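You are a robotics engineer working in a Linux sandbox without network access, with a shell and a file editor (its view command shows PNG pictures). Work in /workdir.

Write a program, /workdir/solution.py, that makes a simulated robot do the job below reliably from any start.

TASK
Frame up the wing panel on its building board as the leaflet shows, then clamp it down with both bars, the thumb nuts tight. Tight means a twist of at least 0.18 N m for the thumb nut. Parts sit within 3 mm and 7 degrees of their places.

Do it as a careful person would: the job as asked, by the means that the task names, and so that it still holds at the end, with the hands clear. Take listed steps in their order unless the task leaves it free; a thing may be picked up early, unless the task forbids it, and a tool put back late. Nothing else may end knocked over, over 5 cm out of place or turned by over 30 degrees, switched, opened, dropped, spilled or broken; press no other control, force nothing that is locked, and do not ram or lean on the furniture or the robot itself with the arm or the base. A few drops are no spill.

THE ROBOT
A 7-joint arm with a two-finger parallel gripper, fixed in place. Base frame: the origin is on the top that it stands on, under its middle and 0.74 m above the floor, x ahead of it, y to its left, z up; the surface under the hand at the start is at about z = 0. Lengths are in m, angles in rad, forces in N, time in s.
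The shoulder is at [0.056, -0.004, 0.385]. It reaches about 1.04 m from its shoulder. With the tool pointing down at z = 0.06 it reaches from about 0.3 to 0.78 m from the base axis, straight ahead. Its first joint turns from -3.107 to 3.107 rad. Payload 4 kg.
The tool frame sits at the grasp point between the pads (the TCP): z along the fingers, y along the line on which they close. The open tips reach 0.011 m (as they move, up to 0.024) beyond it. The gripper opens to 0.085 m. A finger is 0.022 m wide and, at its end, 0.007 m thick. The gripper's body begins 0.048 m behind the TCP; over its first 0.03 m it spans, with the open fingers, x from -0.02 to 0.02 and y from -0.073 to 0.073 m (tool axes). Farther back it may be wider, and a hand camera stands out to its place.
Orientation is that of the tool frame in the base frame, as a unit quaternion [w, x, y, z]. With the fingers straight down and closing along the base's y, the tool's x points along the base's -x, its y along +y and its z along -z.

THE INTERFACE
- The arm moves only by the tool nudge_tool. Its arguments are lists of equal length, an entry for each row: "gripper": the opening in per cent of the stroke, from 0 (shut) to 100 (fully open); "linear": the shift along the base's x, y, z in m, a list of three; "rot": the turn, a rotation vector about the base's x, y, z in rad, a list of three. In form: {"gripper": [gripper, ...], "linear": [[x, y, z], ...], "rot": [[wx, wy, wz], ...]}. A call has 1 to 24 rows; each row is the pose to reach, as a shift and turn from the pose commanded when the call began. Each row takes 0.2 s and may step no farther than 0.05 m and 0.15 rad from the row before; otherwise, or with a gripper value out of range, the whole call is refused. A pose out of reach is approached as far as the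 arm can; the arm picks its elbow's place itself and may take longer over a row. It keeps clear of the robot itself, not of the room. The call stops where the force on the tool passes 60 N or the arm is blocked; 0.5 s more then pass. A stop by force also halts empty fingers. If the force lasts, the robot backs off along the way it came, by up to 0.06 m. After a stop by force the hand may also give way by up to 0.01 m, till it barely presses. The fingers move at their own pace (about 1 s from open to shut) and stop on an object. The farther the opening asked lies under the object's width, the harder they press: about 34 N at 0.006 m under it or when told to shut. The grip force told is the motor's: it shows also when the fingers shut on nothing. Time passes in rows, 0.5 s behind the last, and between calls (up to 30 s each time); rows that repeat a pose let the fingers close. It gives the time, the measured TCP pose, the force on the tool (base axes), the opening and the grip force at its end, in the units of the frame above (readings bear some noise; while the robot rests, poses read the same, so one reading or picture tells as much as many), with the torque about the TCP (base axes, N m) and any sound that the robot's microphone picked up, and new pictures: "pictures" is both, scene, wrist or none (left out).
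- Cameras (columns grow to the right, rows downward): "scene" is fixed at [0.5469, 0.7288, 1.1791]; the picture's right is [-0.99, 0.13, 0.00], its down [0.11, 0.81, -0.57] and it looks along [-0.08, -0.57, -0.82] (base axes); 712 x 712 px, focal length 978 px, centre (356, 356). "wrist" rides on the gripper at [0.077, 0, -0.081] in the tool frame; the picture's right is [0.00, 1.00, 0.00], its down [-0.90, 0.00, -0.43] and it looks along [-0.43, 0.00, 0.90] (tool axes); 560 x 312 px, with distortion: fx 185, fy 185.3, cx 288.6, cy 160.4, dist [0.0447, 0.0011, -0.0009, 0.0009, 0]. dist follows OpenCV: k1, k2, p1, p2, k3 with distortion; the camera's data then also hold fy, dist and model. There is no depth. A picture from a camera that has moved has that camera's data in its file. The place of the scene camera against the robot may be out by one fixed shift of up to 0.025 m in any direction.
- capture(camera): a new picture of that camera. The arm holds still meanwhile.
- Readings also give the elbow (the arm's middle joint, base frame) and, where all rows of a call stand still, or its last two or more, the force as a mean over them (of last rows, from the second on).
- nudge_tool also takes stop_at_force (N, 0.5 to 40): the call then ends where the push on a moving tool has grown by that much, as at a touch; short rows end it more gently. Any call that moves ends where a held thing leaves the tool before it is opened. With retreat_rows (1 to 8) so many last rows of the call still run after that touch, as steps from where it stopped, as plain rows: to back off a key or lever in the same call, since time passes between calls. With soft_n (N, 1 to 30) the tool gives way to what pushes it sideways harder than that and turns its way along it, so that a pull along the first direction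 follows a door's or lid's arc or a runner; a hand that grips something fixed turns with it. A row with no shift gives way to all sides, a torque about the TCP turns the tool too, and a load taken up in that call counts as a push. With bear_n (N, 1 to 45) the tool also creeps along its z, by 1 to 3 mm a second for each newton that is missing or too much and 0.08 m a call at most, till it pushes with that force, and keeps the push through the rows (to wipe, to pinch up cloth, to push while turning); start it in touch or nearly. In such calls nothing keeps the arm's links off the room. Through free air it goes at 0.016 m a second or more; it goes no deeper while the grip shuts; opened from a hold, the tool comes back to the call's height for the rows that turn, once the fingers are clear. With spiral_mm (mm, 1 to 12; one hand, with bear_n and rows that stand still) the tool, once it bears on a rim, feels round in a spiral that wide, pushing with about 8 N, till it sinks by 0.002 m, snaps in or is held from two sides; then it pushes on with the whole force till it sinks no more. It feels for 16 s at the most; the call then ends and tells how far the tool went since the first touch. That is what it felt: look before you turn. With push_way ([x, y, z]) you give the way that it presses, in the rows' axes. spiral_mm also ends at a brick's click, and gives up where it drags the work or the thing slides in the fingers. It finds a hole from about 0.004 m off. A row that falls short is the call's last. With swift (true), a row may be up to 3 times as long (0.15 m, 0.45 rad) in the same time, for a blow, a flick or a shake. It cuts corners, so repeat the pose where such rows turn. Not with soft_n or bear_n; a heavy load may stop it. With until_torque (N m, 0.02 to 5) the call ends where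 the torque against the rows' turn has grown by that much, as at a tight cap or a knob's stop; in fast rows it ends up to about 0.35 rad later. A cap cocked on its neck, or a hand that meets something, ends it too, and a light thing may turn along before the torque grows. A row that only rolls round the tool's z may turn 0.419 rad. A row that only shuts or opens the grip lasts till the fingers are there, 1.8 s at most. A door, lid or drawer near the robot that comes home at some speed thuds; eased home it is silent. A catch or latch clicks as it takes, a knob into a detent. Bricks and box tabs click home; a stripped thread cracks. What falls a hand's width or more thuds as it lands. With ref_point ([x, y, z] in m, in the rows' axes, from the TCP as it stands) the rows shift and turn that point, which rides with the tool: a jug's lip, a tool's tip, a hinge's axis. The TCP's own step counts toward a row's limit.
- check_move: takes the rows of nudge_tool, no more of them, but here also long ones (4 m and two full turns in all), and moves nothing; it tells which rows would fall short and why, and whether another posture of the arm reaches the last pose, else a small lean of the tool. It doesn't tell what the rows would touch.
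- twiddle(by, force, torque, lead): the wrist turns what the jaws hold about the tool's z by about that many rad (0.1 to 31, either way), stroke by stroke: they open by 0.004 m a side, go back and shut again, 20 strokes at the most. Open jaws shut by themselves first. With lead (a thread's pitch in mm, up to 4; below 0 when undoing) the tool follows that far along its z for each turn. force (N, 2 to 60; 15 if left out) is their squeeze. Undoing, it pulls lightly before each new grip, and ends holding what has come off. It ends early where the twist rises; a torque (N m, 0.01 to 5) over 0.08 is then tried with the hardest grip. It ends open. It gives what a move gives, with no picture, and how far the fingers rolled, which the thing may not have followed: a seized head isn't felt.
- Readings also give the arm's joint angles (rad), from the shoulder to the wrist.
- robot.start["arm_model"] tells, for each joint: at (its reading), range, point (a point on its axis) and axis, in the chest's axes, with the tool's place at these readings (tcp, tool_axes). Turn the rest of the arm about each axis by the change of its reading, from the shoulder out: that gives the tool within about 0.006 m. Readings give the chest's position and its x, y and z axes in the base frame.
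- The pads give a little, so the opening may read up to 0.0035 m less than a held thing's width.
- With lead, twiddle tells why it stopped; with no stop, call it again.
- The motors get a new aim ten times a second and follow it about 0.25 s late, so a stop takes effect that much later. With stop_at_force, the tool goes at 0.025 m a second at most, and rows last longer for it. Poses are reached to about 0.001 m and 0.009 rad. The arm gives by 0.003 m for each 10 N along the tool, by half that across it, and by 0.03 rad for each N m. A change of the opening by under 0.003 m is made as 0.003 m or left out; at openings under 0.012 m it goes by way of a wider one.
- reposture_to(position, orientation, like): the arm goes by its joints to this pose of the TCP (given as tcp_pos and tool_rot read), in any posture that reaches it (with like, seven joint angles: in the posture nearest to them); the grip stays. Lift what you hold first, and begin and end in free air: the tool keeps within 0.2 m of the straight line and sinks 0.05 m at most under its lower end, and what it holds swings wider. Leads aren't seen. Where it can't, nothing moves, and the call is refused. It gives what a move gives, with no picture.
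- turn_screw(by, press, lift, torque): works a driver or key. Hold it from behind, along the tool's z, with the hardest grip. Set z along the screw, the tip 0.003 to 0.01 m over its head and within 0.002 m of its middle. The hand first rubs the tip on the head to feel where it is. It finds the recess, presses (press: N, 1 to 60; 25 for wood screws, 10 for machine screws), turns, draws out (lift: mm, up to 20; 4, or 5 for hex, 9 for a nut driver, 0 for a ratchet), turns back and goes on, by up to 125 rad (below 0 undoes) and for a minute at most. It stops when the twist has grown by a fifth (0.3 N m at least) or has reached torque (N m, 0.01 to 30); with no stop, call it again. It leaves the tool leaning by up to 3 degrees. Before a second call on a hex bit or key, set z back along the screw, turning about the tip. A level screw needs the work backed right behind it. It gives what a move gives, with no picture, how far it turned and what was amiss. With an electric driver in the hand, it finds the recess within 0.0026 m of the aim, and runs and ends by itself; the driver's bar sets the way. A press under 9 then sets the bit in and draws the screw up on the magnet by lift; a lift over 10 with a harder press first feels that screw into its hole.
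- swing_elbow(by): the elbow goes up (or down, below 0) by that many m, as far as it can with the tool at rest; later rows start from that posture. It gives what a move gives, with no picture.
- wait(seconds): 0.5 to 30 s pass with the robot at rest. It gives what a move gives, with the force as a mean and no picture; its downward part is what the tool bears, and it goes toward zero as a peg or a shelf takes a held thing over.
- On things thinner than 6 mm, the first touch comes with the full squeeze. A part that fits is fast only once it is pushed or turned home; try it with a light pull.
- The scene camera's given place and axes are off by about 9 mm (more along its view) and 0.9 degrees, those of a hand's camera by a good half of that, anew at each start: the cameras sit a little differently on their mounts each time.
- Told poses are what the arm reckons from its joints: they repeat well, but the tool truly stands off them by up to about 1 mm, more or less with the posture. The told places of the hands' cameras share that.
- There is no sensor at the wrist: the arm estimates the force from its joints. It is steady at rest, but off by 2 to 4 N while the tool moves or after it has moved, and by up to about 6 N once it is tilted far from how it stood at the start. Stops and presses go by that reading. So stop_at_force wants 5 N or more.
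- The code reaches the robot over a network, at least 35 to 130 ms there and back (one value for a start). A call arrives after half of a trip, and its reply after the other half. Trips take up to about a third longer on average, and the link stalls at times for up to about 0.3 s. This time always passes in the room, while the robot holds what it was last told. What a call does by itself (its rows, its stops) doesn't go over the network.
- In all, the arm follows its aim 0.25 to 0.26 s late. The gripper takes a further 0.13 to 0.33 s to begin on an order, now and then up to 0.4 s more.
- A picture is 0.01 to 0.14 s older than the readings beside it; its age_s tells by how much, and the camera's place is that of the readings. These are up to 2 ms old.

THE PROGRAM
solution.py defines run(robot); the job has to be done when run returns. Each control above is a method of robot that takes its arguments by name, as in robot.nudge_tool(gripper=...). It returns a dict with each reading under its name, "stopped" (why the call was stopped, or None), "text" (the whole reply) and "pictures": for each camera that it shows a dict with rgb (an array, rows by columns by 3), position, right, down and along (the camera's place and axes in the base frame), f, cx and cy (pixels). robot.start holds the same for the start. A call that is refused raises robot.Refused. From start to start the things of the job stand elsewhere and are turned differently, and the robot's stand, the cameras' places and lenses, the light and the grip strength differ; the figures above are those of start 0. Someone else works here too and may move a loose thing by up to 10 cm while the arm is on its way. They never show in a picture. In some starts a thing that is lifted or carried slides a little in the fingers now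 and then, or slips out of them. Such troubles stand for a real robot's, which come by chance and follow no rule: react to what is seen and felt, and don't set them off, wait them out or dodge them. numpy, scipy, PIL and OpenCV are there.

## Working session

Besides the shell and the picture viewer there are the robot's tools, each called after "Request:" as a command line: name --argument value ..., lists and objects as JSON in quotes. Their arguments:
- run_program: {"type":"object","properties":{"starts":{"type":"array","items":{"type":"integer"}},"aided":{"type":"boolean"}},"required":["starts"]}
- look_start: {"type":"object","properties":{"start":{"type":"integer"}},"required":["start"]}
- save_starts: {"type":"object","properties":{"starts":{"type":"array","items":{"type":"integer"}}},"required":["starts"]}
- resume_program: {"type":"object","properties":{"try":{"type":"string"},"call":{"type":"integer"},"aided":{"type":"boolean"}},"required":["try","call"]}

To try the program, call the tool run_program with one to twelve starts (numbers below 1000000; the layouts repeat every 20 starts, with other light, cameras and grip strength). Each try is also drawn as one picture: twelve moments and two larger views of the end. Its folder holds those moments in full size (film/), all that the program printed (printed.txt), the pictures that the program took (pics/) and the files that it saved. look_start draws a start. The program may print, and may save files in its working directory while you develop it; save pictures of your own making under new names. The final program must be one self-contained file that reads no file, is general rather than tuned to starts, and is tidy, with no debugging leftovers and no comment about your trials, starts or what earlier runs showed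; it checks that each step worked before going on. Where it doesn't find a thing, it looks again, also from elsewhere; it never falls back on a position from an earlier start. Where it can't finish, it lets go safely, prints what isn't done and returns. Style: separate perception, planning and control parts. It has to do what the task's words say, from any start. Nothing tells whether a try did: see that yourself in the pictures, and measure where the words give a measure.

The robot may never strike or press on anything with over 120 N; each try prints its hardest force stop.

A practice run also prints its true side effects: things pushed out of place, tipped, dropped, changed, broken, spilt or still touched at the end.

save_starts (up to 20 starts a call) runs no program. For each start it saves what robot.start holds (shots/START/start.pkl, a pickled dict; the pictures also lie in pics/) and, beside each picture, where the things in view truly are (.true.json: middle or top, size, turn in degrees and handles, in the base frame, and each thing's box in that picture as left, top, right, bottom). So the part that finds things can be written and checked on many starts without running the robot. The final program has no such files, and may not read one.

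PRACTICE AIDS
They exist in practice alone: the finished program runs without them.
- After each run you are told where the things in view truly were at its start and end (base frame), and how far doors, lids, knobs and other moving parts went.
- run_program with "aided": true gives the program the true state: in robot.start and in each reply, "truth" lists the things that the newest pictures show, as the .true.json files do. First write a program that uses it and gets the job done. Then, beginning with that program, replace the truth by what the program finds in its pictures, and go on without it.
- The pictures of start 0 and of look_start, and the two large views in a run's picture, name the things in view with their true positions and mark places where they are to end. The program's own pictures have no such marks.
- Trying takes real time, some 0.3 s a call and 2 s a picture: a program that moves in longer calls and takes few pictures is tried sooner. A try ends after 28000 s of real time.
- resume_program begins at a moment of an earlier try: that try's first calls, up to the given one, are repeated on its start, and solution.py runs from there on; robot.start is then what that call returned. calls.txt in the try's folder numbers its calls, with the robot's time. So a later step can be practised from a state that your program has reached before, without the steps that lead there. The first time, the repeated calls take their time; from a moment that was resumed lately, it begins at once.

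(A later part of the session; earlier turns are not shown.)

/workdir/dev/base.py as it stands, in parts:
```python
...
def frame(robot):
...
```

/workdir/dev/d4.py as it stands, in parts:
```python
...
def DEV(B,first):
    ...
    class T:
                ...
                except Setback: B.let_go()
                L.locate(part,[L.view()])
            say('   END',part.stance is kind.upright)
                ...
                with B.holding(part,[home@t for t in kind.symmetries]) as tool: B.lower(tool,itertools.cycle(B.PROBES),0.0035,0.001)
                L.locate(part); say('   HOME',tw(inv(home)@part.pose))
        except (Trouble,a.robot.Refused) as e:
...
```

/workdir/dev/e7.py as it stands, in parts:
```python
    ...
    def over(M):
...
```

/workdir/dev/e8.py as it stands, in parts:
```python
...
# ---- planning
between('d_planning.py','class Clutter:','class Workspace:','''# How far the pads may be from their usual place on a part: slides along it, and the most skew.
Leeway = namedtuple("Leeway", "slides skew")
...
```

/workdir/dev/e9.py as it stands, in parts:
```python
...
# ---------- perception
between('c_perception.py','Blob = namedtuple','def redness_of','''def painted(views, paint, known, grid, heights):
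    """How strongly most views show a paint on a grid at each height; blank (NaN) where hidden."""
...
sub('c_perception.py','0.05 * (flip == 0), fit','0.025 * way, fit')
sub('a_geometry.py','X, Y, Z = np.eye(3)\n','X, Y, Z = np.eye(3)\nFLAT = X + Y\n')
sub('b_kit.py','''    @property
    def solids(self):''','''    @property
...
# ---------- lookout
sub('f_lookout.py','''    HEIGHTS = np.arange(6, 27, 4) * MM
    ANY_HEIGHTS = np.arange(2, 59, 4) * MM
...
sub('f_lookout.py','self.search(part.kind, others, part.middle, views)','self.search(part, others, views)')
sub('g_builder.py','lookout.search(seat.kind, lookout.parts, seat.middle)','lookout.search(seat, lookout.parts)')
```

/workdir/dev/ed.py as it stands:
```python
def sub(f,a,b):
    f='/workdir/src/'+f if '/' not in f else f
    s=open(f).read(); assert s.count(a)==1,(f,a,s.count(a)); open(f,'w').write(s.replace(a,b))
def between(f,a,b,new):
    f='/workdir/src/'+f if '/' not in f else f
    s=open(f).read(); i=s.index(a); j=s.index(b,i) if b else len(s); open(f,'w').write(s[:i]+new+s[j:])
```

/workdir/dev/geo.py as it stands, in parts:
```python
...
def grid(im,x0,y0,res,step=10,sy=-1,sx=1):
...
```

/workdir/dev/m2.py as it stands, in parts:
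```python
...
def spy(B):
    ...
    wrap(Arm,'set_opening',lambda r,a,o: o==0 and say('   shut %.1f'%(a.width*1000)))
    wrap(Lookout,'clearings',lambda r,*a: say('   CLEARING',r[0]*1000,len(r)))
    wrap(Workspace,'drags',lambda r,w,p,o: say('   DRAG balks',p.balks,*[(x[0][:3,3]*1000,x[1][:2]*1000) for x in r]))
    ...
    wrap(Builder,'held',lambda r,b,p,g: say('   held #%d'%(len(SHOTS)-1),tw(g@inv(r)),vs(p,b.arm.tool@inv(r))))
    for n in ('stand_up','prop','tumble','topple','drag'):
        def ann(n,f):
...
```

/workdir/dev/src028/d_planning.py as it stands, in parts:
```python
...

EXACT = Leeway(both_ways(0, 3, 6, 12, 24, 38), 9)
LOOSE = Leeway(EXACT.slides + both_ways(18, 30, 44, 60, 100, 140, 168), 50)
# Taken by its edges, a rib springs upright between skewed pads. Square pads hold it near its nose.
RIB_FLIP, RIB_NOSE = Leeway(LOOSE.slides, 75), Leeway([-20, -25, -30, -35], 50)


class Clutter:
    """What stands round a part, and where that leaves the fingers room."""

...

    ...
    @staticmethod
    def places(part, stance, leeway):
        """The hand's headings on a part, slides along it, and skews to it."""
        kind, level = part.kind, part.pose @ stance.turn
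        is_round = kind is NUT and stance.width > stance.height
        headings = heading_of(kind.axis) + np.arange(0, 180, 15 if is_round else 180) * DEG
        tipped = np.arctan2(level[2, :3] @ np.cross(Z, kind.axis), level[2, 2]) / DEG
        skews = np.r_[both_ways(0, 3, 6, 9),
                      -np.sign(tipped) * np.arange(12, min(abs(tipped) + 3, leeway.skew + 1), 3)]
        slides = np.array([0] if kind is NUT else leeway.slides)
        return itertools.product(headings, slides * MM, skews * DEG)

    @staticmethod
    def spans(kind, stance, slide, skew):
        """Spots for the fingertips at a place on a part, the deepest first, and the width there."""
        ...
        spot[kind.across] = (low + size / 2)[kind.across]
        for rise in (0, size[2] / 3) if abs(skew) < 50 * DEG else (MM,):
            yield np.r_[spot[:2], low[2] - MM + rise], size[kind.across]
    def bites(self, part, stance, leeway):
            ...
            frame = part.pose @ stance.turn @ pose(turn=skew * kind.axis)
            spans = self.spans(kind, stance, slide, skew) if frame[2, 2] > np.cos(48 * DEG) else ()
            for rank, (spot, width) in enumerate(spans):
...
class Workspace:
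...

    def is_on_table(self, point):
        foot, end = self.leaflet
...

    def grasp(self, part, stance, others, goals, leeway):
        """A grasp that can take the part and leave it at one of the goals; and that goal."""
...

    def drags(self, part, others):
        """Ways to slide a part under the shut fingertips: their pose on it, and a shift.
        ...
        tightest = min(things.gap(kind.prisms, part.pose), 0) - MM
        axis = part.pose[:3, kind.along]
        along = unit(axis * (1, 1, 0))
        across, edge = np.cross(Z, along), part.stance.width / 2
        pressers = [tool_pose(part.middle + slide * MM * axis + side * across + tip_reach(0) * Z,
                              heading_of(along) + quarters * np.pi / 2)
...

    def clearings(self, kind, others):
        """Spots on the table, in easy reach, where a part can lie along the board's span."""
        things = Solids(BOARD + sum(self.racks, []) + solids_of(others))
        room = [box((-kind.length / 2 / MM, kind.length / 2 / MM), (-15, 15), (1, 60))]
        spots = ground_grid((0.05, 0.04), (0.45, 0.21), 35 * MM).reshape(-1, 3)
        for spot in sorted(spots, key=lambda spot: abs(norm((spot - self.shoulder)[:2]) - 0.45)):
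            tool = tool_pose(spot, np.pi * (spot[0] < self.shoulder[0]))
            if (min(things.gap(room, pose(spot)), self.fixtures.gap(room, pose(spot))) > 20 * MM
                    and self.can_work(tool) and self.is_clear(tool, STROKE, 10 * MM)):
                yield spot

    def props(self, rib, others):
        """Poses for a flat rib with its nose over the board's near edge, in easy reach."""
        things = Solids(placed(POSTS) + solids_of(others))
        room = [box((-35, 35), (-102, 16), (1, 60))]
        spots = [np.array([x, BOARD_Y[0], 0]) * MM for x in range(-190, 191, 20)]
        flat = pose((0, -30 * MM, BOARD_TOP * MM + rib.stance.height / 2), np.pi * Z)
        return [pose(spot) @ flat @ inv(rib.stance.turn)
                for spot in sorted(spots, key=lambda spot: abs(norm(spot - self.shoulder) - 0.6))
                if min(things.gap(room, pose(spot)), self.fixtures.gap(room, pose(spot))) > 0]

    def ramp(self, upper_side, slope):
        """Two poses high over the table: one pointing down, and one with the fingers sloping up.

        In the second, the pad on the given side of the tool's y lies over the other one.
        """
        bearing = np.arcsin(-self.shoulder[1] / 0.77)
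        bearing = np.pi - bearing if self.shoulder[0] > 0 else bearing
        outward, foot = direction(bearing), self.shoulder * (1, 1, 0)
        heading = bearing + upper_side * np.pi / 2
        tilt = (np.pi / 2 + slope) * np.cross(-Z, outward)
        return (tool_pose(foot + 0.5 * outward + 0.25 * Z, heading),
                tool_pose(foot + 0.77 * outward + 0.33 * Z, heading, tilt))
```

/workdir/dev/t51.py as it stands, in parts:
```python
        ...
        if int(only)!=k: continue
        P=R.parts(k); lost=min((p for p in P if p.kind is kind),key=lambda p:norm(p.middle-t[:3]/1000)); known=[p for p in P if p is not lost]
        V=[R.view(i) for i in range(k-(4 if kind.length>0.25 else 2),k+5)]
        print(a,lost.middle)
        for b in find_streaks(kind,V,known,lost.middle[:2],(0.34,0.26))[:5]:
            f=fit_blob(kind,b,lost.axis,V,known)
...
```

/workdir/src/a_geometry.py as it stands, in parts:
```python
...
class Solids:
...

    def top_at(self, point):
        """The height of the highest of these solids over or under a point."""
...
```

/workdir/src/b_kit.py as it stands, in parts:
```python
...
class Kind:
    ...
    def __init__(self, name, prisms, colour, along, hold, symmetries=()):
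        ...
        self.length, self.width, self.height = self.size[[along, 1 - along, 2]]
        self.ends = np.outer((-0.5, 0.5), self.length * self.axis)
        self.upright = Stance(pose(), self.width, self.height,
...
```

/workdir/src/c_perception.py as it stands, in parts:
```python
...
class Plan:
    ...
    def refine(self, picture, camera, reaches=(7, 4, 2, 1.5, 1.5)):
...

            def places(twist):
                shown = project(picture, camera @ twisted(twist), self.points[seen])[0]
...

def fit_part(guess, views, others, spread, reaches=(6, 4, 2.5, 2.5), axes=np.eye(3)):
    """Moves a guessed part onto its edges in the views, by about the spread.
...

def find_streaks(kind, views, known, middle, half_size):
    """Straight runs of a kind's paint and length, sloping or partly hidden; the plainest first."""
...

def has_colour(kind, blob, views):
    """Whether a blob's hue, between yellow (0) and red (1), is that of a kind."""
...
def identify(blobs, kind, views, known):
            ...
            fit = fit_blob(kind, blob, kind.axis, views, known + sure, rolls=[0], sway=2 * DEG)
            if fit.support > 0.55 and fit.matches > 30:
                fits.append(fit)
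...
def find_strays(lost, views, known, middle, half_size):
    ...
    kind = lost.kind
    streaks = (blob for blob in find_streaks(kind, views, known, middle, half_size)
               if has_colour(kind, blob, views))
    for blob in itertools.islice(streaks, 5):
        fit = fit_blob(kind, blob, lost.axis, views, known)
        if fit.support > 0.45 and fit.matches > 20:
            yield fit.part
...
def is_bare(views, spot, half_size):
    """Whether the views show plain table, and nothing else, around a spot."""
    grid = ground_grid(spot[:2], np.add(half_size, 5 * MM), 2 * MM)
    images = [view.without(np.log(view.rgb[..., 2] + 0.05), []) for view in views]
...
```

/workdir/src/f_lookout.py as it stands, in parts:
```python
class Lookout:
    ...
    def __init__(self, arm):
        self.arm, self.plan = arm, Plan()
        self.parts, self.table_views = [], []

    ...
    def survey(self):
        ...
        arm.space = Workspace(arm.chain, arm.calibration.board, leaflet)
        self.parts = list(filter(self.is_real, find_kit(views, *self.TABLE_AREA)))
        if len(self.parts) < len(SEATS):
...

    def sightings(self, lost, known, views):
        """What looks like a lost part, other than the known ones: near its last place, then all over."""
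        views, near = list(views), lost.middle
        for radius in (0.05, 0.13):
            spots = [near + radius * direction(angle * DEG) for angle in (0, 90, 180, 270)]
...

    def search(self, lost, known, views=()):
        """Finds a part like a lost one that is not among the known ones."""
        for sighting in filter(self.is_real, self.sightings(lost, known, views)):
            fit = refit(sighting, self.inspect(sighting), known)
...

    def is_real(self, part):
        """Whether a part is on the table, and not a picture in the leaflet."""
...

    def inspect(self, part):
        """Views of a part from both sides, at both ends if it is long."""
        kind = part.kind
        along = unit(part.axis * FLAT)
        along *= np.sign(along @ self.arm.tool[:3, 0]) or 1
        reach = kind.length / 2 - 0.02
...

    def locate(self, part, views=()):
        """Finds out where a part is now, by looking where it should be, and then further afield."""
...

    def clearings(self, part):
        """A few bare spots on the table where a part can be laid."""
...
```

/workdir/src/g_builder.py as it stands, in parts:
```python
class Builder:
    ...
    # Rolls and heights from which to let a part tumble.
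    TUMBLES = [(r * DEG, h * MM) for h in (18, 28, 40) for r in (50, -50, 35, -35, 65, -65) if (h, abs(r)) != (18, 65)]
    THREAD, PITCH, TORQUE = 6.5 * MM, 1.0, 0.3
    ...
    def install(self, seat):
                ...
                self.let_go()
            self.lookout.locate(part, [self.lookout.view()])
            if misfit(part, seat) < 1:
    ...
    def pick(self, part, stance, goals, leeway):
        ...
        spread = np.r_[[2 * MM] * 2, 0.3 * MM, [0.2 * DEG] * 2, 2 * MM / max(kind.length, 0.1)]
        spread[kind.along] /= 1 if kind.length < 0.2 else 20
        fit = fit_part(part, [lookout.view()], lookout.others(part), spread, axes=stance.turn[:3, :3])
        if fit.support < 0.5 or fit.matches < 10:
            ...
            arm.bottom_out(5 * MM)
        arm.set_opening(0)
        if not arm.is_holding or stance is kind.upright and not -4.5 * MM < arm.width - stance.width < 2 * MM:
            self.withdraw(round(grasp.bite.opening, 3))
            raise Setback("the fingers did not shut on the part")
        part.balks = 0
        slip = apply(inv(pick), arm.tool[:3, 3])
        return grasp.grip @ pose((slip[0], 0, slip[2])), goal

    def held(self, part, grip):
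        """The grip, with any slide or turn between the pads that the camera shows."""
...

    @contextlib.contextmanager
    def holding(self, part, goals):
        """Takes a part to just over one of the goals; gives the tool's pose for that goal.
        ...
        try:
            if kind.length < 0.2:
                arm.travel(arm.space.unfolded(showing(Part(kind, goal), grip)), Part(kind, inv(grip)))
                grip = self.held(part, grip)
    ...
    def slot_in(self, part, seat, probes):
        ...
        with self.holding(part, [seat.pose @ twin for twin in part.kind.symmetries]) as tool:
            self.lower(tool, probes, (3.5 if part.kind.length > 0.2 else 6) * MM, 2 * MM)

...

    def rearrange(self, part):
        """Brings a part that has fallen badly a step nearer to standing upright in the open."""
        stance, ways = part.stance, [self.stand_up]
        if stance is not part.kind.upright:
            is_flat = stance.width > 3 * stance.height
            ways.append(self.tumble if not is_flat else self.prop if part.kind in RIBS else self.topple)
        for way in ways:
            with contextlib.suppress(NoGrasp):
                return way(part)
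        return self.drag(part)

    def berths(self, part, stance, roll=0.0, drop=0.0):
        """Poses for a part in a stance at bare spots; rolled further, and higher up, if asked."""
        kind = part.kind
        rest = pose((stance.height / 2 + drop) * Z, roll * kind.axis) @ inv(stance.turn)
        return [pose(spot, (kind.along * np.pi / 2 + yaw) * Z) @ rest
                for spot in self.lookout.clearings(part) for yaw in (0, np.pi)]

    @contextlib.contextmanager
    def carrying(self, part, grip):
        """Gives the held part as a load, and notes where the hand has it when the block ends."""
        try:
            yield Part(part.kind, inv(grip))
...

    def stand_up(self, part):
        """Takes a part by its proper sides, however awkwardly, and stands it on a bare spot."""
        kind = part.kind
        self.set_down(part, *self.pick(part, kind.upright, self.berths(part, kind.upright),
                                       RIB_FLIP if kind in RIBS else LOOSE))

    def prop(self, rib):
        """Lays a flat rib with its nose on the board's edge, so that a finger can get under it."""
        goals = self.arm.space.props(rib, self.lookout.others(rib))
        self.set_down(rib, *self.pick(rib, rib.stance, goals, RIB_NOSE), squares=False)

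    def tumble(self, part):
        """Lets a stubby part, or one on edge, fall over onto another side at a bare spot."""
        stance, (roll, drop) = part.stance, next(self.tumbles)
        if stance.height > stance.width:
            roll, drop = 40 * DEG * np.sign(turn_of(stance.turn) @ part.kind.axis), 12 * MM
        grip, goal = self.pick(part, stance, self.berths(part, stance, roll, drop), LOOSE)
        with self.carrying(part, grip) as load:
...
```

View /workdir/v/a.png

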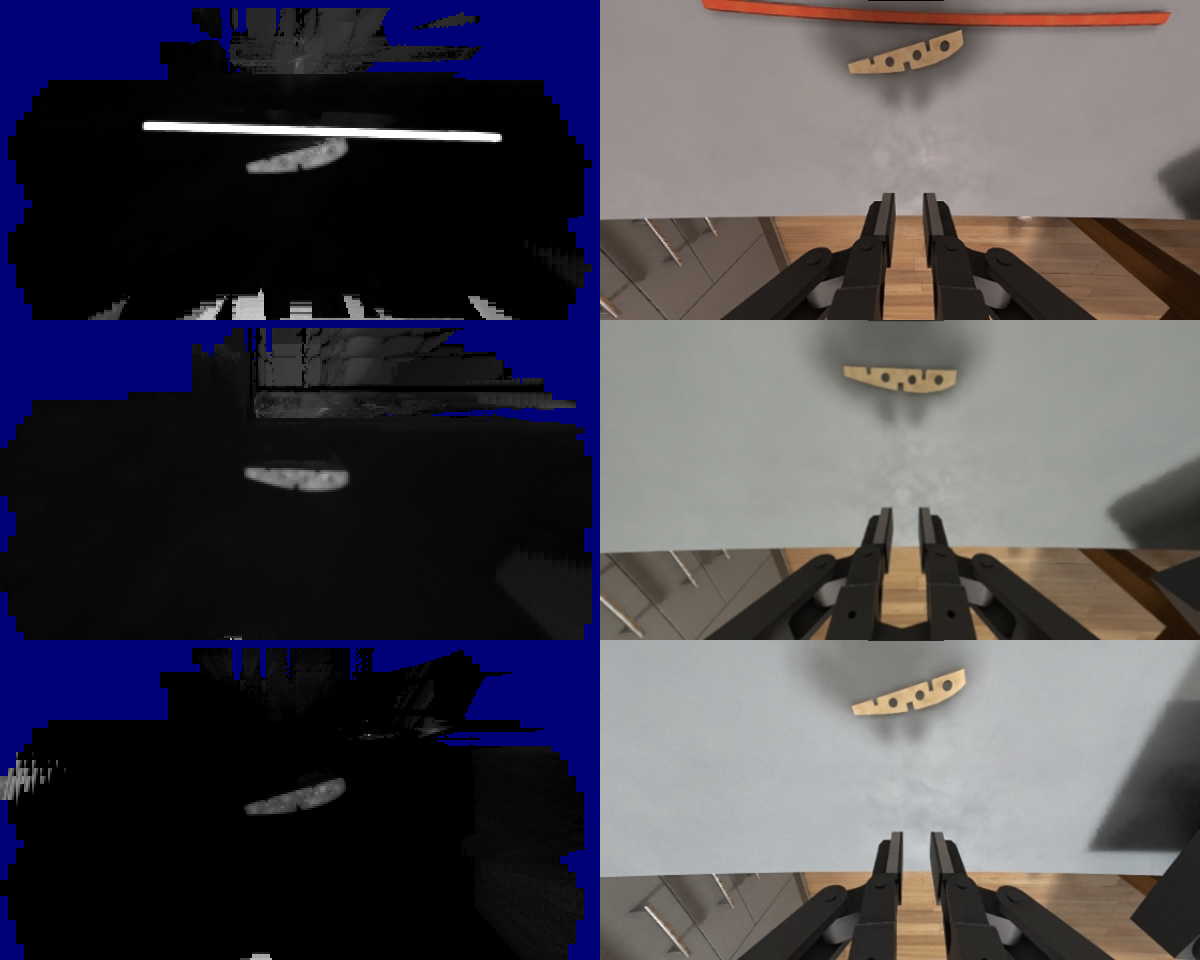

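```bash
cd /workdir/dev; python - <<'E'
from ed import *
between('c_perception.py','def find_streaks','def has_colour','''class Streaks:
    """Finds straight runs of a kind's paint and length, even if they slope or are partly hidden."""

    CELL, STEP = np.array([2, 2, 4]) * MM, 3 * MM

    def __init__(self, kind, views, known, middle, half_size):
        self.kind, grid = kind, ground_grid(middle, half_size, self.CELL[0])
        self.corner = grid[0, 0] + self.CELL[2] / 2 * Z
        paint = painted(views, kind.paint, known, grid, self.corner[2] + self.CELL[2] * np.arange(15))
        size = int((max(kind.width, kind.height) + 16 * MM) / self.CELL[0])
        narrow = np.minimum(ndimage.white_tophat(np.fmax(paint, 0), (1, size, size)), 0.12)
        blur = (kind.width + kind.height) / 12 / self.CELL[0]
        self.evidence = ndimage.gaussian_filter(narrow - 0.012 * np.isfinite(paint), (0.6, blur, blur))
        self.axes = np.array([unit(direction(yaw) + rise * MM / max(kind.length, 0.1) * Z)
                              for yaw in np.arange(0, np.pi, 5 * MM / kind.length)
                              for rise in range(-48, 49, 8)])

    def through(self, seed):
        """The best run through a point: its mean evidence, and the blob that it makes."""
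        count = int(self.kind.length / self.STEP)
        reach = np.arange(-count, count + 1) * self.STEP
        cells = (seed - self.corner + self.axes[:, None] * reach[:, None]) / self.CELL
        sums = ndimage.map_coordinates(self.evidence, cells.T[::-1], order=1, mode="grid-constant",
                                       cval=0).cumsum(axis=0)
        runs = sums[count:] - sums[:-count]
        first, way = np.unravel_index(runs.argmax(), runs.shape)
        middle = seed + (reach[first] + (count + 1) * self.STEP / 2) * self.axes[way]
        return runs.max() / count, Blob(middle, self.axes[way], self.kind.length, self.kind.width)

    def near(self, spot):
        """The runs, with the plainest and the nearest to a spot first."""
        def nearness(points):
            return np.exp(-norm((points - spot) * FLAT, axis=-1) / 0.25)

        tops = self.evidence == np.maximum(ndimage.maximum_filter(self.evidence, (5, 7, 7)), 0.01)
        seeds = self.corner + np.argwhere(tops)[:, ::-1] * self.CELL
        seeds, runs = seeds[np.argsort(-self.evidence[tops] * nearness(seeds))], []
        while len(seeds) and len(runs) < 40:
            score, blob = self.through(seeds[0])
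            runs.append((score * nearness(blob.middle), blob))
            offsets = (seeds - blob.middle) * FLAT
            seeds = seeds[(norm(np.cross(offsets, unit(blob.axis * FLAT)), axis=1) > 12 * MM)
                          | (norm(offsets, axis=1) > blob.length / 2 + 12 * MM)]
        return [blob for _, blob in sorted(runs, key=lambda run: -run[0])]


''')
sub('c_perception.py','''    streaks = (blob for blob in find_streaks(kind, views, known, middle, half_size)
               if has_colour(kind, blob, views))
    for blob in itertools.islice(streaks, 5):
''','''    blobs = Streaks(kind, views, known, middle, half_size).near(lost.middle)
    for blob in itertools.islice((blob for blob in blobs if has_colour(kind, blob, views)), 8):
''')
sub('/workdir/dev/t51.py','find_streaks(kind,V,known,lost.middle[:2],(0.34,0.26))','Streaks(kind,V,known,lost.middle[:2],(0.34,0.26)).near(lost.middle)')
sub('/workdir/dev/t50.py','P=R.parts(k); lost','P=R.parts(k)\n        if not any(p.kind is kind for p in P): continue\n        lost')
E
bash build.sh;  (python t50.py 022_4 022_5 022_6 022_7 022_8 022_10 024_0 024_1 024_10 024_2 024_3 022_11 028_17 > /tmp/a.txt 2>&1 &  python t50.py 022_12 022_13 022_15 022_16 022_19 024_4 024_5 024_7 027_0 027_1 027_10 027_4 027_5 027_6 026_0 026_5 026_6 > /tmp/b.txt 2>&1; wait); cat /tmp/a.txt /tmp/b.txt | wc -l;  cat /tmp/a.txt /tmp/b.txt | grep -v "| 1: \(0.[89]\|1.0\).*| true  " | cut -c1-170
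```

```text
105
022_start7 223 thumb nut | 1: 0.68 156 [447. -20.   7.] st0 | true  3s
024_start1 54 leading edge | 2: 1.00 55 [ 39. -81.   1.] st0 err 236.2 tilt 3/6 | true (array([-397., -248.,  360.]), 6) 9s
022_start11 177 wing rib | none | true (array([-193., -216.,    2.]), 90) 2s
022_start11 794 thumb nut | 1: 0.69 158 [ 10. 132.   7.] st0 | true  2s
022_start11 819 thumb nut | 3: 0.65 36 [-98.  52.  37.] st3 | true  5s
022_start11 832 thumb nut | 3: 0.74 53 [-98.  55.  36.] st3 | true  5s
022_start11 874 thumb nut | 3: 0.74 74 [ 12. 132.   6.] st2 | true  6s
028_start17 104 wing rib | 1: 0.79 349 [ 197. -184.    7.] st3 err 0.3 tilt 90/94 | true  4s
022_start13 86 trailing edge | 1: 0.99 285 [-21. 233.  17.] st2 err 3.2 tilt 166/0 | true (array([-20., 233.,  20.]), 0) 7s
022_start16 360 thumb nut | 1: 0.79 126 [278. 146.  14.] st0 | true  2s
024_start7 164 wing rib | 5: 0.95 424 [-266. -143.    2.] st1 err 0.3 tilt 90/90 | true  22s
```

```bash
cd /workdir/dev; cat > e10.py <<'E'
from ed import *
sub('a_geometry.py','''    def top_at(self''','''    def contain(self, points, grow):
        """Which of the points lie in any of these solids, each grown by some distance."""
        return ((self.normals @ points.T).T < self.levels.T + grow).all(axis=1).any(axis=1)

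    def top_at(self''')
sub('c_perception.py','def fit_part(','''def is_buried(part, others):
    """Whether a fit lies where the table, the board or other parts are, and so is none."""
    spine = apply(part.pose, np.linspace(*part.kind.ends, 20))
    return part.bottom < -5 * MM or Solids(BOARD + solids_of(others)).contain(spine, MM).mean() > 0.5


def fit_part(''')
sub('c_perception.py','if fit.support > 0.45 and fit.matches > 20:','if fit.support > 0.45 and fit.matches > 20 and not is_buried(fit.part, known):')
sub('c_perception.py','if fit.support > 0.55 and fit.matches > 30:','if fit.support > 0.55 and fit.matches > 30 and not is_buried(fit.part, known):')
between('f_lookout.py','    def is_real','    def inspect','''    def is_on_table(self, part):
        return self.arm.space.is_on_table(part.middle)

''')
s=open('/workdir/src/f_lookout.py').read().replace('self.is_real','self.is_on_table'); open('/workdir/src/f_lookout.py','w').write(s)
between('f_lookout.py','        for sighting in filter','    def is_on_table','''        for sighting in filter(self.is_on_table, self.sightings(lost, known, views)):
            if found := self.confirm(sighting, known):
                return found
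        raise Trouble(f"no {lost.kind.name} was found")

    def confirm(self, guess, others, views=()):
        """Looks closely at where a part is thought to be; gives it as it is there, or None."""
        fit = refit(guess, [*views, *self.inspect(guess)], others)
        return fit.part if worth_of(fit) > self.CONVINCING and not is_buried(fit.part, others) else None

''')
between('f_lookout.py','    def sightings','        for radius in','''    def sightings(self, lost, known):
        """What looks like a lost part, other than the known ones: near its last place, then all over."""
        views, near = list(self.latest_views), lost.middle
''')
sub('f_lookout.py','def search(self, lost, known, views=()):','def search(self, lost, known):')
sub('f_lookout.py','self.sightings(lost, known, views))','self.sightings(lost, known))')
between('f_lookout.py','    def confirm','    def is_on_table','''    def confirm(self, guess, others, views=()):
        """Looks closely at where a part is thought to be; gives it as it is there, or None."""
        self.latest_views = [*views, *self.inspect(guess)]
        fit = refit(guess, self.latest_views, others)
        return fit.part if worth_of(fit) > self.CONVINCING and not is_buried(fit.part, others) else None

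''')
sub('f_lookout.py','self.parts, self.table_views = [], []','self.parts, self.table_views, self.latest_views = [], [], []')
between('f_lookout.py','    def locate',None,'''    def locate(self, part):
        """Finds out where a part is now, by looking where it should be, and then further afield."""
        others = self.others(part)
        part.pose = (self.confirm(part, others, [self.view()]) or self.search(part, others)).pose

    def clearings(self, part):
        """A few bare spots on the table where a part can be laid, as frames with x along it."""
        half_size = part.kind.length / 2 + 15 * MM, 35 * MM
        for looks in ([], self.NEAR_SIDE_LOOKS):
            self.table_views += self.views_of(self.looks_down(looks))
            spots = self.arm.space.clearings(part.kind, self.others(part))
            bare = (spot for spot in spots if is_bare(self.table_views, spot, half_size))
            if found := list(itertools.islice(bare, 4)):
                return found
        raise Trouble(f"there is no room to lay the {part.kind.name} down")
''')
sub('c_perception.py','''    """Whether the views show plain table, and nothing else, around a spot."""
    grid = ground_grid(spot[:2], np.add(half_size, 5 * MM), 2 * MM)''','''    """Whether the views show plain table, and nothing else, around a spot's frame."""
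    grid = apply(spot, ground_grid((0, 0), np.add(half_size, 5 * MM), 2 * MM))''')
between('d_planning.py','    def clearings','    def ramp','''    def clearings(self, kind, others):
        """Spots on the table, in easy reach, where a part can lie: frames with x along it.

        A long part lies along the board. A short one lies across the arm, which can then take it
        either way round.
        """
        things = Solids(BOARD + sum(self.racks, []) + solids_of(others))
        room = [box((-kind.length / 2 / MM, kind.length / 2 / MM), (-15, 15), (1, 60))]
        points = ground_grid((0.05, 0.04), (0.45, 0.21), 35 * MM).reshape(-1, 3)
        for point in sorted(points, key=lambda point: abs(norm((point - self.shoulder)[:2]) - 0.45)):
            bearing = heading_of(point - self.shoulder)
            spot = pose(point, (0 if kind.is_long else bearing + np.pi / 2) * Z)
            tools = [tool_pose(point, heading_of(way * spot[:3, 0])) for way in (1, -1)]
            if (min(things.gap(room, spot), self.fixtures.gap(room, spot)) > 20 * MM and any(
                    self.can_work(tool) and self.is_clear(tool, STROKE, 10 * MM) for tool in tools)):
                yield spot

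    def props(self, part, others):
        """Poses for a part on its side in which a finger can get under it, the handiest first.

        A rib has its nose on the board's near edge, and a spar lies across the combs. Other strips
        lie along that edge, and stand out over one end of the board.
        """
        kind, stance, length = part.kind, part.stance, part.kind.length / MM
        if kind in RIBS:
            places = [(x, BOARD_Y[0] - 30, BOARD_TOP, 180) for x in range(-190, 191, 20)]
        elif kind in SPARS:
            places = [(np.mean(POST_STATIONS), 41, COMB_TOP, yaw) for yaw in (0, 180)]
        else:
            y = PIN_Y - (COLLAR_WIDTH + stance.width / MM) / 2 - 1.2
            places = [(x, y, BOARD_TOP, yaw) for yaw in (0, 180)
                      for x in np.add(BOARD_X, np.array([1, -1]) * (length / 2 - 45))]
        rests = [pose(np.array(place) * MM + stance.height / 2 * Z, yaw * DEG * Z) @ inv(stance.turn)
                 for *place, yaw in places]
        things = Solids(placed(POSTS) + solids_of(others))
        return [rest for rest in sorted(rests, key=lambda at: abs(norm(at[:3, 3] - self.shoulder) - 0.6))
                if things.gap(kind.prisms, rest) > (15 * MM if kind in RIBS else 0)
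                and self.fixtures.gap(kind.prisms, rest) > 15 * MM
                and any(self.grasps(Part(kind, rest), kind.upright, Clutter(self.racks, others), LOOSE))]

''')
between('d_planning.py','    def grasp(self','    def drags','''    def suits(self, tool, opening, clutter):
        """Whether the hand can work at a pose, with the fingers so far open."""
        return (self.can_work(tool) and self.is_clear(tool, round(opening, 3), 3 * MM)
                and clutter.admits(tool, opening))

    def grasps(self, part, stance, clutter, leeway):
        """The grasps that can take a part by the sides it has in a stance, the handiest first."""
        options = []
        for bite in clutter.bites(part, stance, leeway):
            for heading in (bite.heading, bite.heading + np.pi):
                roll = self.stretch(bite.frame @ tool_pose(bite.spot, heading))[2]
                options += [(bite.cost + 4 * abs(roll) + abs(lean), bite, heading, lean)
                            for lean in np.arange(-50, 51, 2.5)]
        for _, bite, heading, lean in sorted(options, key=lambda option: option[0]):
            grip = grip_on(stance, bite.spot, heading, lean * DEG)
            if self.suits(bite.frame @ grip, bite.opening, clutter):
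                yield Grasp(stance.turn @ grip, bite.frame @ grip, bite)

    def grasp(self, part, stance, others, goals, leeway):
        """A grasp that can take the part and leave it at one of the goals; and that goal."""
        clutter = Clutter(self.racks, others)
        for grasp in self.grasps(part, stance, clutter, leeway) if goals else ():
            for goal in goals:
                if self.suits(goal @ grasp.grip, stance.width + 4 * MM, clutter):
                    return grasp, goal
        raise NoGrasp(f"the {part.kind.name} cannot be taken from where it lies")

''')
between('d_planning.py','EXACT = ','class Clutter','''EXACT = Leeway(both_ways(0, 3, 6, 12, 24, 38), 9)
LOOSE = Leeway(EXACT.slides + both_ways(18, 30, 44, 60, 100, 140, 156, 168), 72)
# Pads that take a flat rib by its edges keep hold of it only near its nose.
RIB_NOSE = Leeway([-20, -25, -30, -35], 20)


''')
between('d_planning.py','    def places','        slides = np.array','''    def places(part, stance, leeway):
        """The hand's headings on a part, slides along it, and skews to it.

        Skewed pads turn a part square to themselves, unless they near the diagonal of its section.
        """
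        kind, level = part.kind, part.pose @ stance.turn
        is_round = kind is NUT and stance.width > stance.height
        headings = heading_of(kind.axis) + np.arange(0, 180, 15 if is_round else 180) * DEG
        tipped = np.arctan2(level[2, :3] @ np.cross(Z, kind.axis), level[2, 2]) / DEG
        most = np.clip(79 - np.arctan2(stance.width, stance.height) / DEG, 20, None)
        skews = np.r_[both_ways(0, 3, 6, 9), -np.sign(tipped) * np.arange(
            12, min(abs(tipped) + 3, most, leeway.skew + 1), 3)]
''')
sub('d_planning.py','frame[2, 2] > np.cos(48 * DEG)','frame[2, 2] > np.cos(58 * DEG)')
sub('d_planning.py','for rise in (0, size[2] / 3) if abs(skew) < 50 * DEG else (MM,):','for rise in (0, size[2] / 3) if abs(skew) < 30 * DEG else (MM,):')
sub('d_planning.py','''        axis = part.pose[:3, kind.along]
        along = unit(axis * (1, 1, 0))
''','''        along = unit(part.axis * FLAT)
''')
sub('d_planning.py','part.middle + slide * MM * axis +','part.middle + slide * MM * part.axis +')
sub('d_planning.py','self.shoulder * (1, 1, 0)','self.shoulder * FLAT')
sub('b_kit.py','''        self.ends = np.outer''','''        self.is_long = self.length > 0.2
        self.ends = np.outer''')
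g='g_builder.py'
sub(g,'self.lookout.locate(part, [self.lookout.view()])','self.lookout.locate(part)')
sub(g,'spread[kind.along] /= 1 if kind.length < 0.2 else 20','spread[kind.along] /= 20 if kind.is_long else 1')
sub(g,'axes=stance.turn[:3, :3])','\n                       axes=part.stance.turn[:3, :3])')
sub(g,'if kind.length < 0.2:\n','if not kind.is_long:\n')
sub(g,'(3.5 if part.kind.length > 0.2 else 6)','(3.5 if part.kind.is_long else 6)')
between(g,'        arm.set_opening(0)\n        if not arm.is_holding or stance','        part.balks = 0','''        arm.set_opening(0)
        slip = apply(inv(pick), arm.tool[:3, 3])
        if stance is not part.stance and arm.width > stance.width + 2 * MM:
            arm.follow([raised(arm.tool, 8 * MM)], step=3 * MM, settle=3)
        if not arm.is_holding or stance is kind.upright and not -4.5 * MM < arm.width - stance.width < 2 * MM:
            arm.follow([pick], step=3 * MM)
            self.withdraw(round(grasp.bite.opening, 3))
            raise Setback("the fingers did not shut on the part")
''')
sub(g,'''        part.balks = 0
        slip = apply(inv(pick), arm.tool[:3, 3])
''','''        part.balks = 0
''')
between(g,'    def rearrange','    @contextlib.contextmanager\n    def carrying','''    def rearrange(self, part):
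        """Brings a part that has fallen badly a step nearer to standing upright in the open."""
        kind, stance = part.kind, part.stance
        if stance is kind.upright:
            ways = []
        elif kind.height > kind.width and stance.width > stance.height:
            ways = [self.prop]
        else:
            ways = [self.topple if stance.width > 3 * stance.height else self.tumble]
        for way in (self.stand_up, *ways, self.lay_out):
            with contextlib.suppress(NoGrasp):
                return way(part)
        return self.drag(part)

    def berths(self, part, stance, roll=0.0, drop=0.0):
        """Poses for a part in a stance at bare spots; rolled further, and higher up, if asked."""
        kind = part.kind
        rest = pose((stance.height / 2 + drop) * Z, roll * kind.axis) @ inv(stance.turn)
        return [spot @ pose(turn=(kind.along * np.pi / 2 + yaw) * Z) @ rest
                for spot in self.lookout.clearings(part) for yaw in (0, np.pi)]

''')
between(g,'    def stand_up','    def tumble','''    def stand_up(self, part):
        """Takes a part by its proper sides, however awkwardly, and stands it on a bare spot."""
        upright = part.kind.upright
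        self.set_down(part, *self.pick(part, upright, self.berths(part, upright), LOOSE))

    def shift(self, part, goals):
        """Takes a part as it lies, and lays it the same way up at one of the goals."""
        leeway = RIB_NOSE if part.kind in RIBS and part.stance.width > part.stance.height else LOOSE
        self.set_down(part, *self.pick(part, part.stance, goals, leeway), squares=False)

    def lay_out(self, part):
        self.shift(part, self.berths(part, part.stance))

    def prop(self, part):
        self.shift(part, self.arm.space.props(part, self.lookout.others(part)))

''')
sub(g,'TUMBLES = [(r * DEG, h * MM) for h in (18, 28, 40) for r in (50, -50, 35, -35, 65, -65) if (h, abs(r)) != (18, 65)]','TUMBLES = [(roll * DEG, height * MM) for height in (18, 32) for roll in (50, -50)]')
m='/workdir/dev/m2.py'
sub(m,"say('   CLEARING',r[0]*1000,len(r))","say('   CLEARING',r[0][:2,3]*1000,len(r))")
sub(m,"('stand_up','prop','tumble','topple','drag')","('stand_up','prop','tumble','topple','drag','lay_out')")
s=open('/workdir/dev/d4.py').read().replace('L.locate(part,[L.view()])','L.locate(part)')
open('/workdir/dev/d4.py','w').write(s)
E
python e10.py; bash build.sh; cat > t47.py <<'E'
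from rv import *
import time
for name in '023_0 023_3 022_6 019_17 022_13'.split():
    R=Run(name.replace('_','_start')); first=next(i for i,x in enumerate(R.S) if x[3]); P0=R.parts(first); S=R.space
    TV=[R.view(i) for i in range(first) if R.S[i][1][0]=='wrist'][1:]
    print(name,S.shoulder*1000)
    for i in (0,1,5,13,14):
        P=[Part(p.kind,p.pose) for p in P0]; seated=[]
        for seat in SEATS[:i+1]:
            p=min((q for q in P if q.kind is seat.kind and q not in seated),key=lambda q:norm(q.middle-seat.middle)); seated.append(p); p.pose=seat.pose
        P.remove(p); kind=p.kind
        spots=list(itertools.islice((s for s in S.clearings(kind,P) if is_bare(TV,s,(kind.length/2+15*MM,35*MM))),4)) or list(itertools.islice((s for s in S.clearings(kind,P) if s[1,3]<-0.1),4))
        B=lambda st:[s@pose(turn=(kind.along*np.pi/2+y)*Z)@pose(st.height/2*Z)@inv(st.turn) for s in spots for y in (0,np.pi)]
        for st in (1,3):
            stance=kind.stances[st]; t=time.time()
            p.pose=pose((-0.02,0.122,stance.height/2) if kind.is_long else (-0.3,-0.1,0.0015))@inv(stance.turn)
            G=S.props(p,P); out='%s st%d props %d'%(kind.name,st,len(G))
            try:
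                g,goal=S.grasp(p,stance,P,G,RIB_NOSE if kind in RIBS else LOOSE); out+=' at %s'%np.round(goal[:3,3]*1000)
                g,b=S.grasp(Part(kind,goal),kind.upright,P,B(kind.upright),LOOSE)
                out+=' flip %s tilt %s open %.1f berth %s'%(np.round(g.bite.spot*1000),np.round(np.degrees(heading_and_tilt(g.pick)[1][:2])),g.bite.opening*1000,np.round(b[:2,3]*1000))
            except NoGrasp: out+=' NONE'
            print('  ',out,'%.0fs'%(time.time()-t),flush=True)
E
python t47.py
```

```text
023_0 [ 227.66 -219.49  384.32]
   main spar st1 props 2 at [-16.  41.  24.] flip [ 0.  0. -6.] tilt [-36.  -0.] open 18.7 berth [-120. -135.] 1s
   main spar st3 props 2 at [-16.  41.  24.] flip [ 0.  0. -6.] tilt [36. -3.] open 18.7 berth [-120. -135.] 1s
   rear spar st1 props 2 at [-16.  41.  24.] flip [ 0.  0. -5.] tilt [-48.  -0.] open 13.6 berth [-120. -135.] 2s
   rear spar st3 props 2 at [-16.  41.  24.] flip [-3.  0. -4.] tilt [36. -0.] open 17.7 berth [-120. -135.] 1s
   wing rib st1 props 13 at [ -90. -114.   14.] flip [ 2. 42. -8.] tilt [-31.  47.] open 14.2 berth [440. 180.] 5s
   wing rib st3 props 12 at [ -90. -114.   14.] flip [-2. 42. -8.] tilt [ -0. -51.] open 14.2 berth [440. 180.] 3s
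   leading edge st1 props 4 at [-75. -81.  15.] flip [-152.    0.   -6.] tilt [-48.  -0.] open 15.5 berth [-120. -135.] 1s
   leading edge st3 props 3 at [-75. -81.  15.] flip [-152.    1.   -6.] tilt [57. -0.] open 15.4 berth [-120. -135.] 1s
   top stringer st1 props 3 at [-75. -80.  14.] flip [-152.    0.   -4.] tilt [-48.  -0.] open 15.4 berth [-120. -135.] 1s
   top stringer st3 props 3 at [-75. -80.  14.] flip [-152.    0.   -4.] tilt [57. -0.] open 15.0 berth [-120. -135.] 1s
023_3 [ 169.96 -201.68  384.54]
   main spar st1 props 2 at [-16.  41.  24.] flip [ 0.  0. -6.] tilt [-36.  -0.] open 18.7 berth [-295. -170.] 1s
   main spar st3 props 2 at [-16.  41.  24.] flip [ 0.  0. -6.] tilt [ 35. -13.] open 18.7 berth [-295. -170.] 1s
   rear spar st1 props 2 at [-16.  41.  24.] flip [ 0.  0. -5.] tilt [-48.  -0.] open 13.6 berth [-295. -170.] 2s
   rear spar st3 props 2 at [-16.  41.  24.] flip [ 0.  0. -4.] tilt [ 30. -10.] open 22.0 berth [-295. -170.] 2s
   wing rib st1 props 10 at [ -90. -114.   14.] flip [ 0. 10. -7.] tilt [-37.  31.] open 20.5 berth [-295. -135.] 6s
   wing rib st3 props 10 at [ -90. -114.   14.] flip [-2. 42. -8.] tilt [ -0. -51.] open 14.2 berth [-295. -135.] 9s
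   leading edge st1 props 4 at [-75. -81.  15.] flip [-152.    0.   -6.] tilt [-48.  -0.] open 15.5 berth [-260. -135.] 2s
   leading edge st3 props 3 at [-75. -81.  15.] flip [-152.    1.   -6.] tilt [57. -0.] open 15.4 berth [-260. -135.] 1s
   top stringer st1 props 3 at [-75. -80.  14.] flip [-152.    0.   -4.] tilt [-48.  -0.] open 15.4 berth [-260. -135.] 1s
   top stringer st3 props 3 at [-75. -80.  14.] flip [-152.    0.   -4.] tilt [57. -0.] open 15.0 berth [-260. -135.] 1s
022_6 [ 327.44 -219.26  384.55]
   main spar st1 props 2 at [-16.  41.  24.] flip [ 0.  0. -6.] tilt [-36.  -0.] open 18.7 berth [-120. -170.] 1s
   main spar st3 props 2 at [-16.  41.  24.] flip [ 0.  0. -6.] tilt [36. -0.] open 18.7 berth [-120. -170.] 1s
   rear spar st1 props 2 at [-16.  41.  24.] flip [ 0.  0. -5.] tilt [-48.  -0.] open 13.6 berth [-120. -170.] 2s
   rear spar st3 props 2 at [-16.  41.  24.] flip [ 0.  0. -4.] tilt [36. -0.] open 17.7 berth [-120. -170.] 1s
   wing rib st1 props 13 at [ -90. -114.   14.] flip [ 2. 42. -8.] tilt [-20.  49.] open 14.2 berth [-120. -170.] 3s
   wing rib st3 props 12 at [ -90. -114.   14.] flip [-2. 42. -8.] tilt [ -0. -51.] open 14.2 berth [-120. -170.] 3s
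   leading edge st1 props 4 at [-75. -81.  15.] flip [-152.    0.   -6.] tilt [-48.  -0.] open 15.5 berth [-120. -170.] 1s
   leading edge st3 props 4 at [-75. -81.  15.] flip [-152.    1.   -6.] tilt [57. -0.] open 15.4 berth [-120. -170.] 1s
   top stringer st1 props 4 at [-75. -80.  14.] flip [-152.    0.   -4.] tilt [-48.  -0.] open 15.4 berth [-120. -170.] 1s
   top stringer st3 props 4 at [-75. -80.  14.] flip [-152.    0.   -4.] tilt [57. -0.] open 15.0 berth [-120. -170.] 1s
019_17 [-387.64 -219.7   384.01]
   main spar st1 props 2 at [-16.  41.  24.] flip [ 0.  0. -6.] tilt [-36.  -0.] open 18.7 berth [  55. -135.] 1s
   main spar st3 props 2 at [-16.  41.  24.] flip [ 0.  0. -6.] tilt [36. -0.] open 18.7 berth [  55. -135.] 1s
   rear spar st1 props 2 at [-16.  41.  24.] flip [ 0.  0. -5.] tilt [-48.  -0.] open 13.6 berth [  55. -135.] 2s
   rear spar st3 props 2 at [-16.  41.  24.] flip [ 0.  0. -4.] tilt [36. -0.] open 17.7 berth [  55. -135.] 1s
   wing rib st1 props 13 at [  70. -114.   14.] flip [ 2. 42. -8.] tilt [14. 50.] open 14.2 berth [  55. -170.] 3s
   wing rib st3 props 12 at [  50. -114.   14.] flip [-2. 42. -8.] tilt [-17. -50.] open 14.2 berth [  55. -170.] 3s
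   leading edge st1 props 4 at [ 76. -81.  15.] flip [144.   0.  -6.] tilt [-48.  -3.] open 15.5 berth [  55. -135.] 1s
   leading edge st3 props 4 at [ 76. -81.  15.] flip [144.   1.  -6.] tilt [57. -0.] open 15.4 berth [  55. -135.] 1s
   top stringer st1 props 4 at [ 76. -80.  14.] flip [144.   0.  -4.] tilt [-48.  -3.] open 15.4 berth [  55. -135.] 1s
   top stringer st3 props 4 at [ 76. -80.  14.] flip [144.   0.  -4.] tilt [57. -0.] open 15.0 berth [  55. -135.] 1s
022_13 [ 127.53 -219.12  384.4 ]
   main spar st1 props 2 at [-16.  41.  24.] flip [ 0.  0. -6.] tilt [-36.  -0.] open 18.7 berth [-330. -170.] 1s
   main spar st3 props 2 at [-16.  41.  24.] flip [ 0.  0. -6.] tilt [ 35. -19.] open 18.7 berth [-330. -170.] 1s
   rear spar st1 props 2 at [-16.  41.  24.] flip [ 0.  0. -5.] tilt [-48.  -0.] open 13.6 berth [-330. -170.] 2s
   rear spar st3 props 2 at [-16.  41.  24.] flip [ 0.  0. -4.] tilt [ 29. -18.] open 22.0 berth [-330. -170.] 2s
   wing rib st1 props 9 at [ -90. -114.   14.] flip [ 2. 42. -8.] tilt [-37.  45.] open 14.2 berth [440. 110.] 13s
   wing rib st3 props 8 at [ -90. -114.   14.] flip [-2. 42. -8.] tilt [ -0. -51.] open 14.2 berth [440. 110.] 8s
   leading edge st1 props 4 at [-75. -81.  15.] flip [-152.    0.   -6.] tilt [-48.  -0.] open 15.5 berth [-330. -170.] 1s
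   leading edge st3 props 3 at [-75. -81.  15.] flip [-152.    1.   -6.] tilt [57. -0.] open 15.4 berth [-330. -170.] 1s
   top stringer st1 props 3 at [-75. -80.  14.] flip [-152.    0.   -4.] tilt [-48.  -0.] open 15.4 berth [-330. -170.] 1s
   top stringer st3 props 3 at [-75. -80.  14.] flip [-152.    0.   -4.] tilt [57. -0.] open 15.0 berth [-330. -170.] 1s
```

```bash
cd /workdir; ls; ls dev | head -150; wc -l src/*; cat dev/build.sh dev/mk.sh; ls tries 2>/dev/null | tail -20
```

```text
__pycache__
dev
pics
runs
shots
solution.py
src
start0
tri.py
v
__pycache__
an.py
ba1.py
base.py
build.sh
cal.py
cal004.pkl
cal006.pkl
d1.py
d2.py
d3.py
d4.py
d5.py
e1.py
e10.py
e2.py
e3.py
e4.py
e5.py
e6.py
e7.py
e8.py
e9.py
ed.py
ev.py
geo.py
kin.py
lib1.py
m1.py
m2.py
mk.sh
planfit.py
rv.py
scenecams.pkl
scn.pkl
scn.py
show.py
src019
src022
src027
src028
st.sh
sv.py
t1.py
t10.py
t11.py
t12.py
t13.py
t14.py
t15.py
t2.py
t20.py
t21.py
t22.py
t23.py
t24.py
t25.py
t26.py
t3.py
t30.py
t31.py
t32.py
t33.py
t34.py
t35.py
t36.py
t37.py
t38.py
t39.py
t4.py
t40.py
t41.py
t42.py
t43.py
t44.py
t45.py
t46.py
t47.py
t48.py
t5.py
t50.py
t51.py
t6.py
t7.py
t8.py
t9.py
vw.py
wing.py
  185 src/a_geometry.py
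  240 src/b_kit.py
  626 src/c_perception.py
  380 src/d_planning.py
  142 src/e_control.py
  165 src/f_lookout.py
  307 src/g_builder.py
 2045 total
#!/bin/bash
cat /workdir/src/[a-z]_*.py > /workdir/dev/wing.py
#!/bin/bash
# usage: mk.sh devfile
cd /workdir/dev; bash build.sh; cat wing.py m2.py $1 > ../solution.py; python -m py_compile ../solution.py
```

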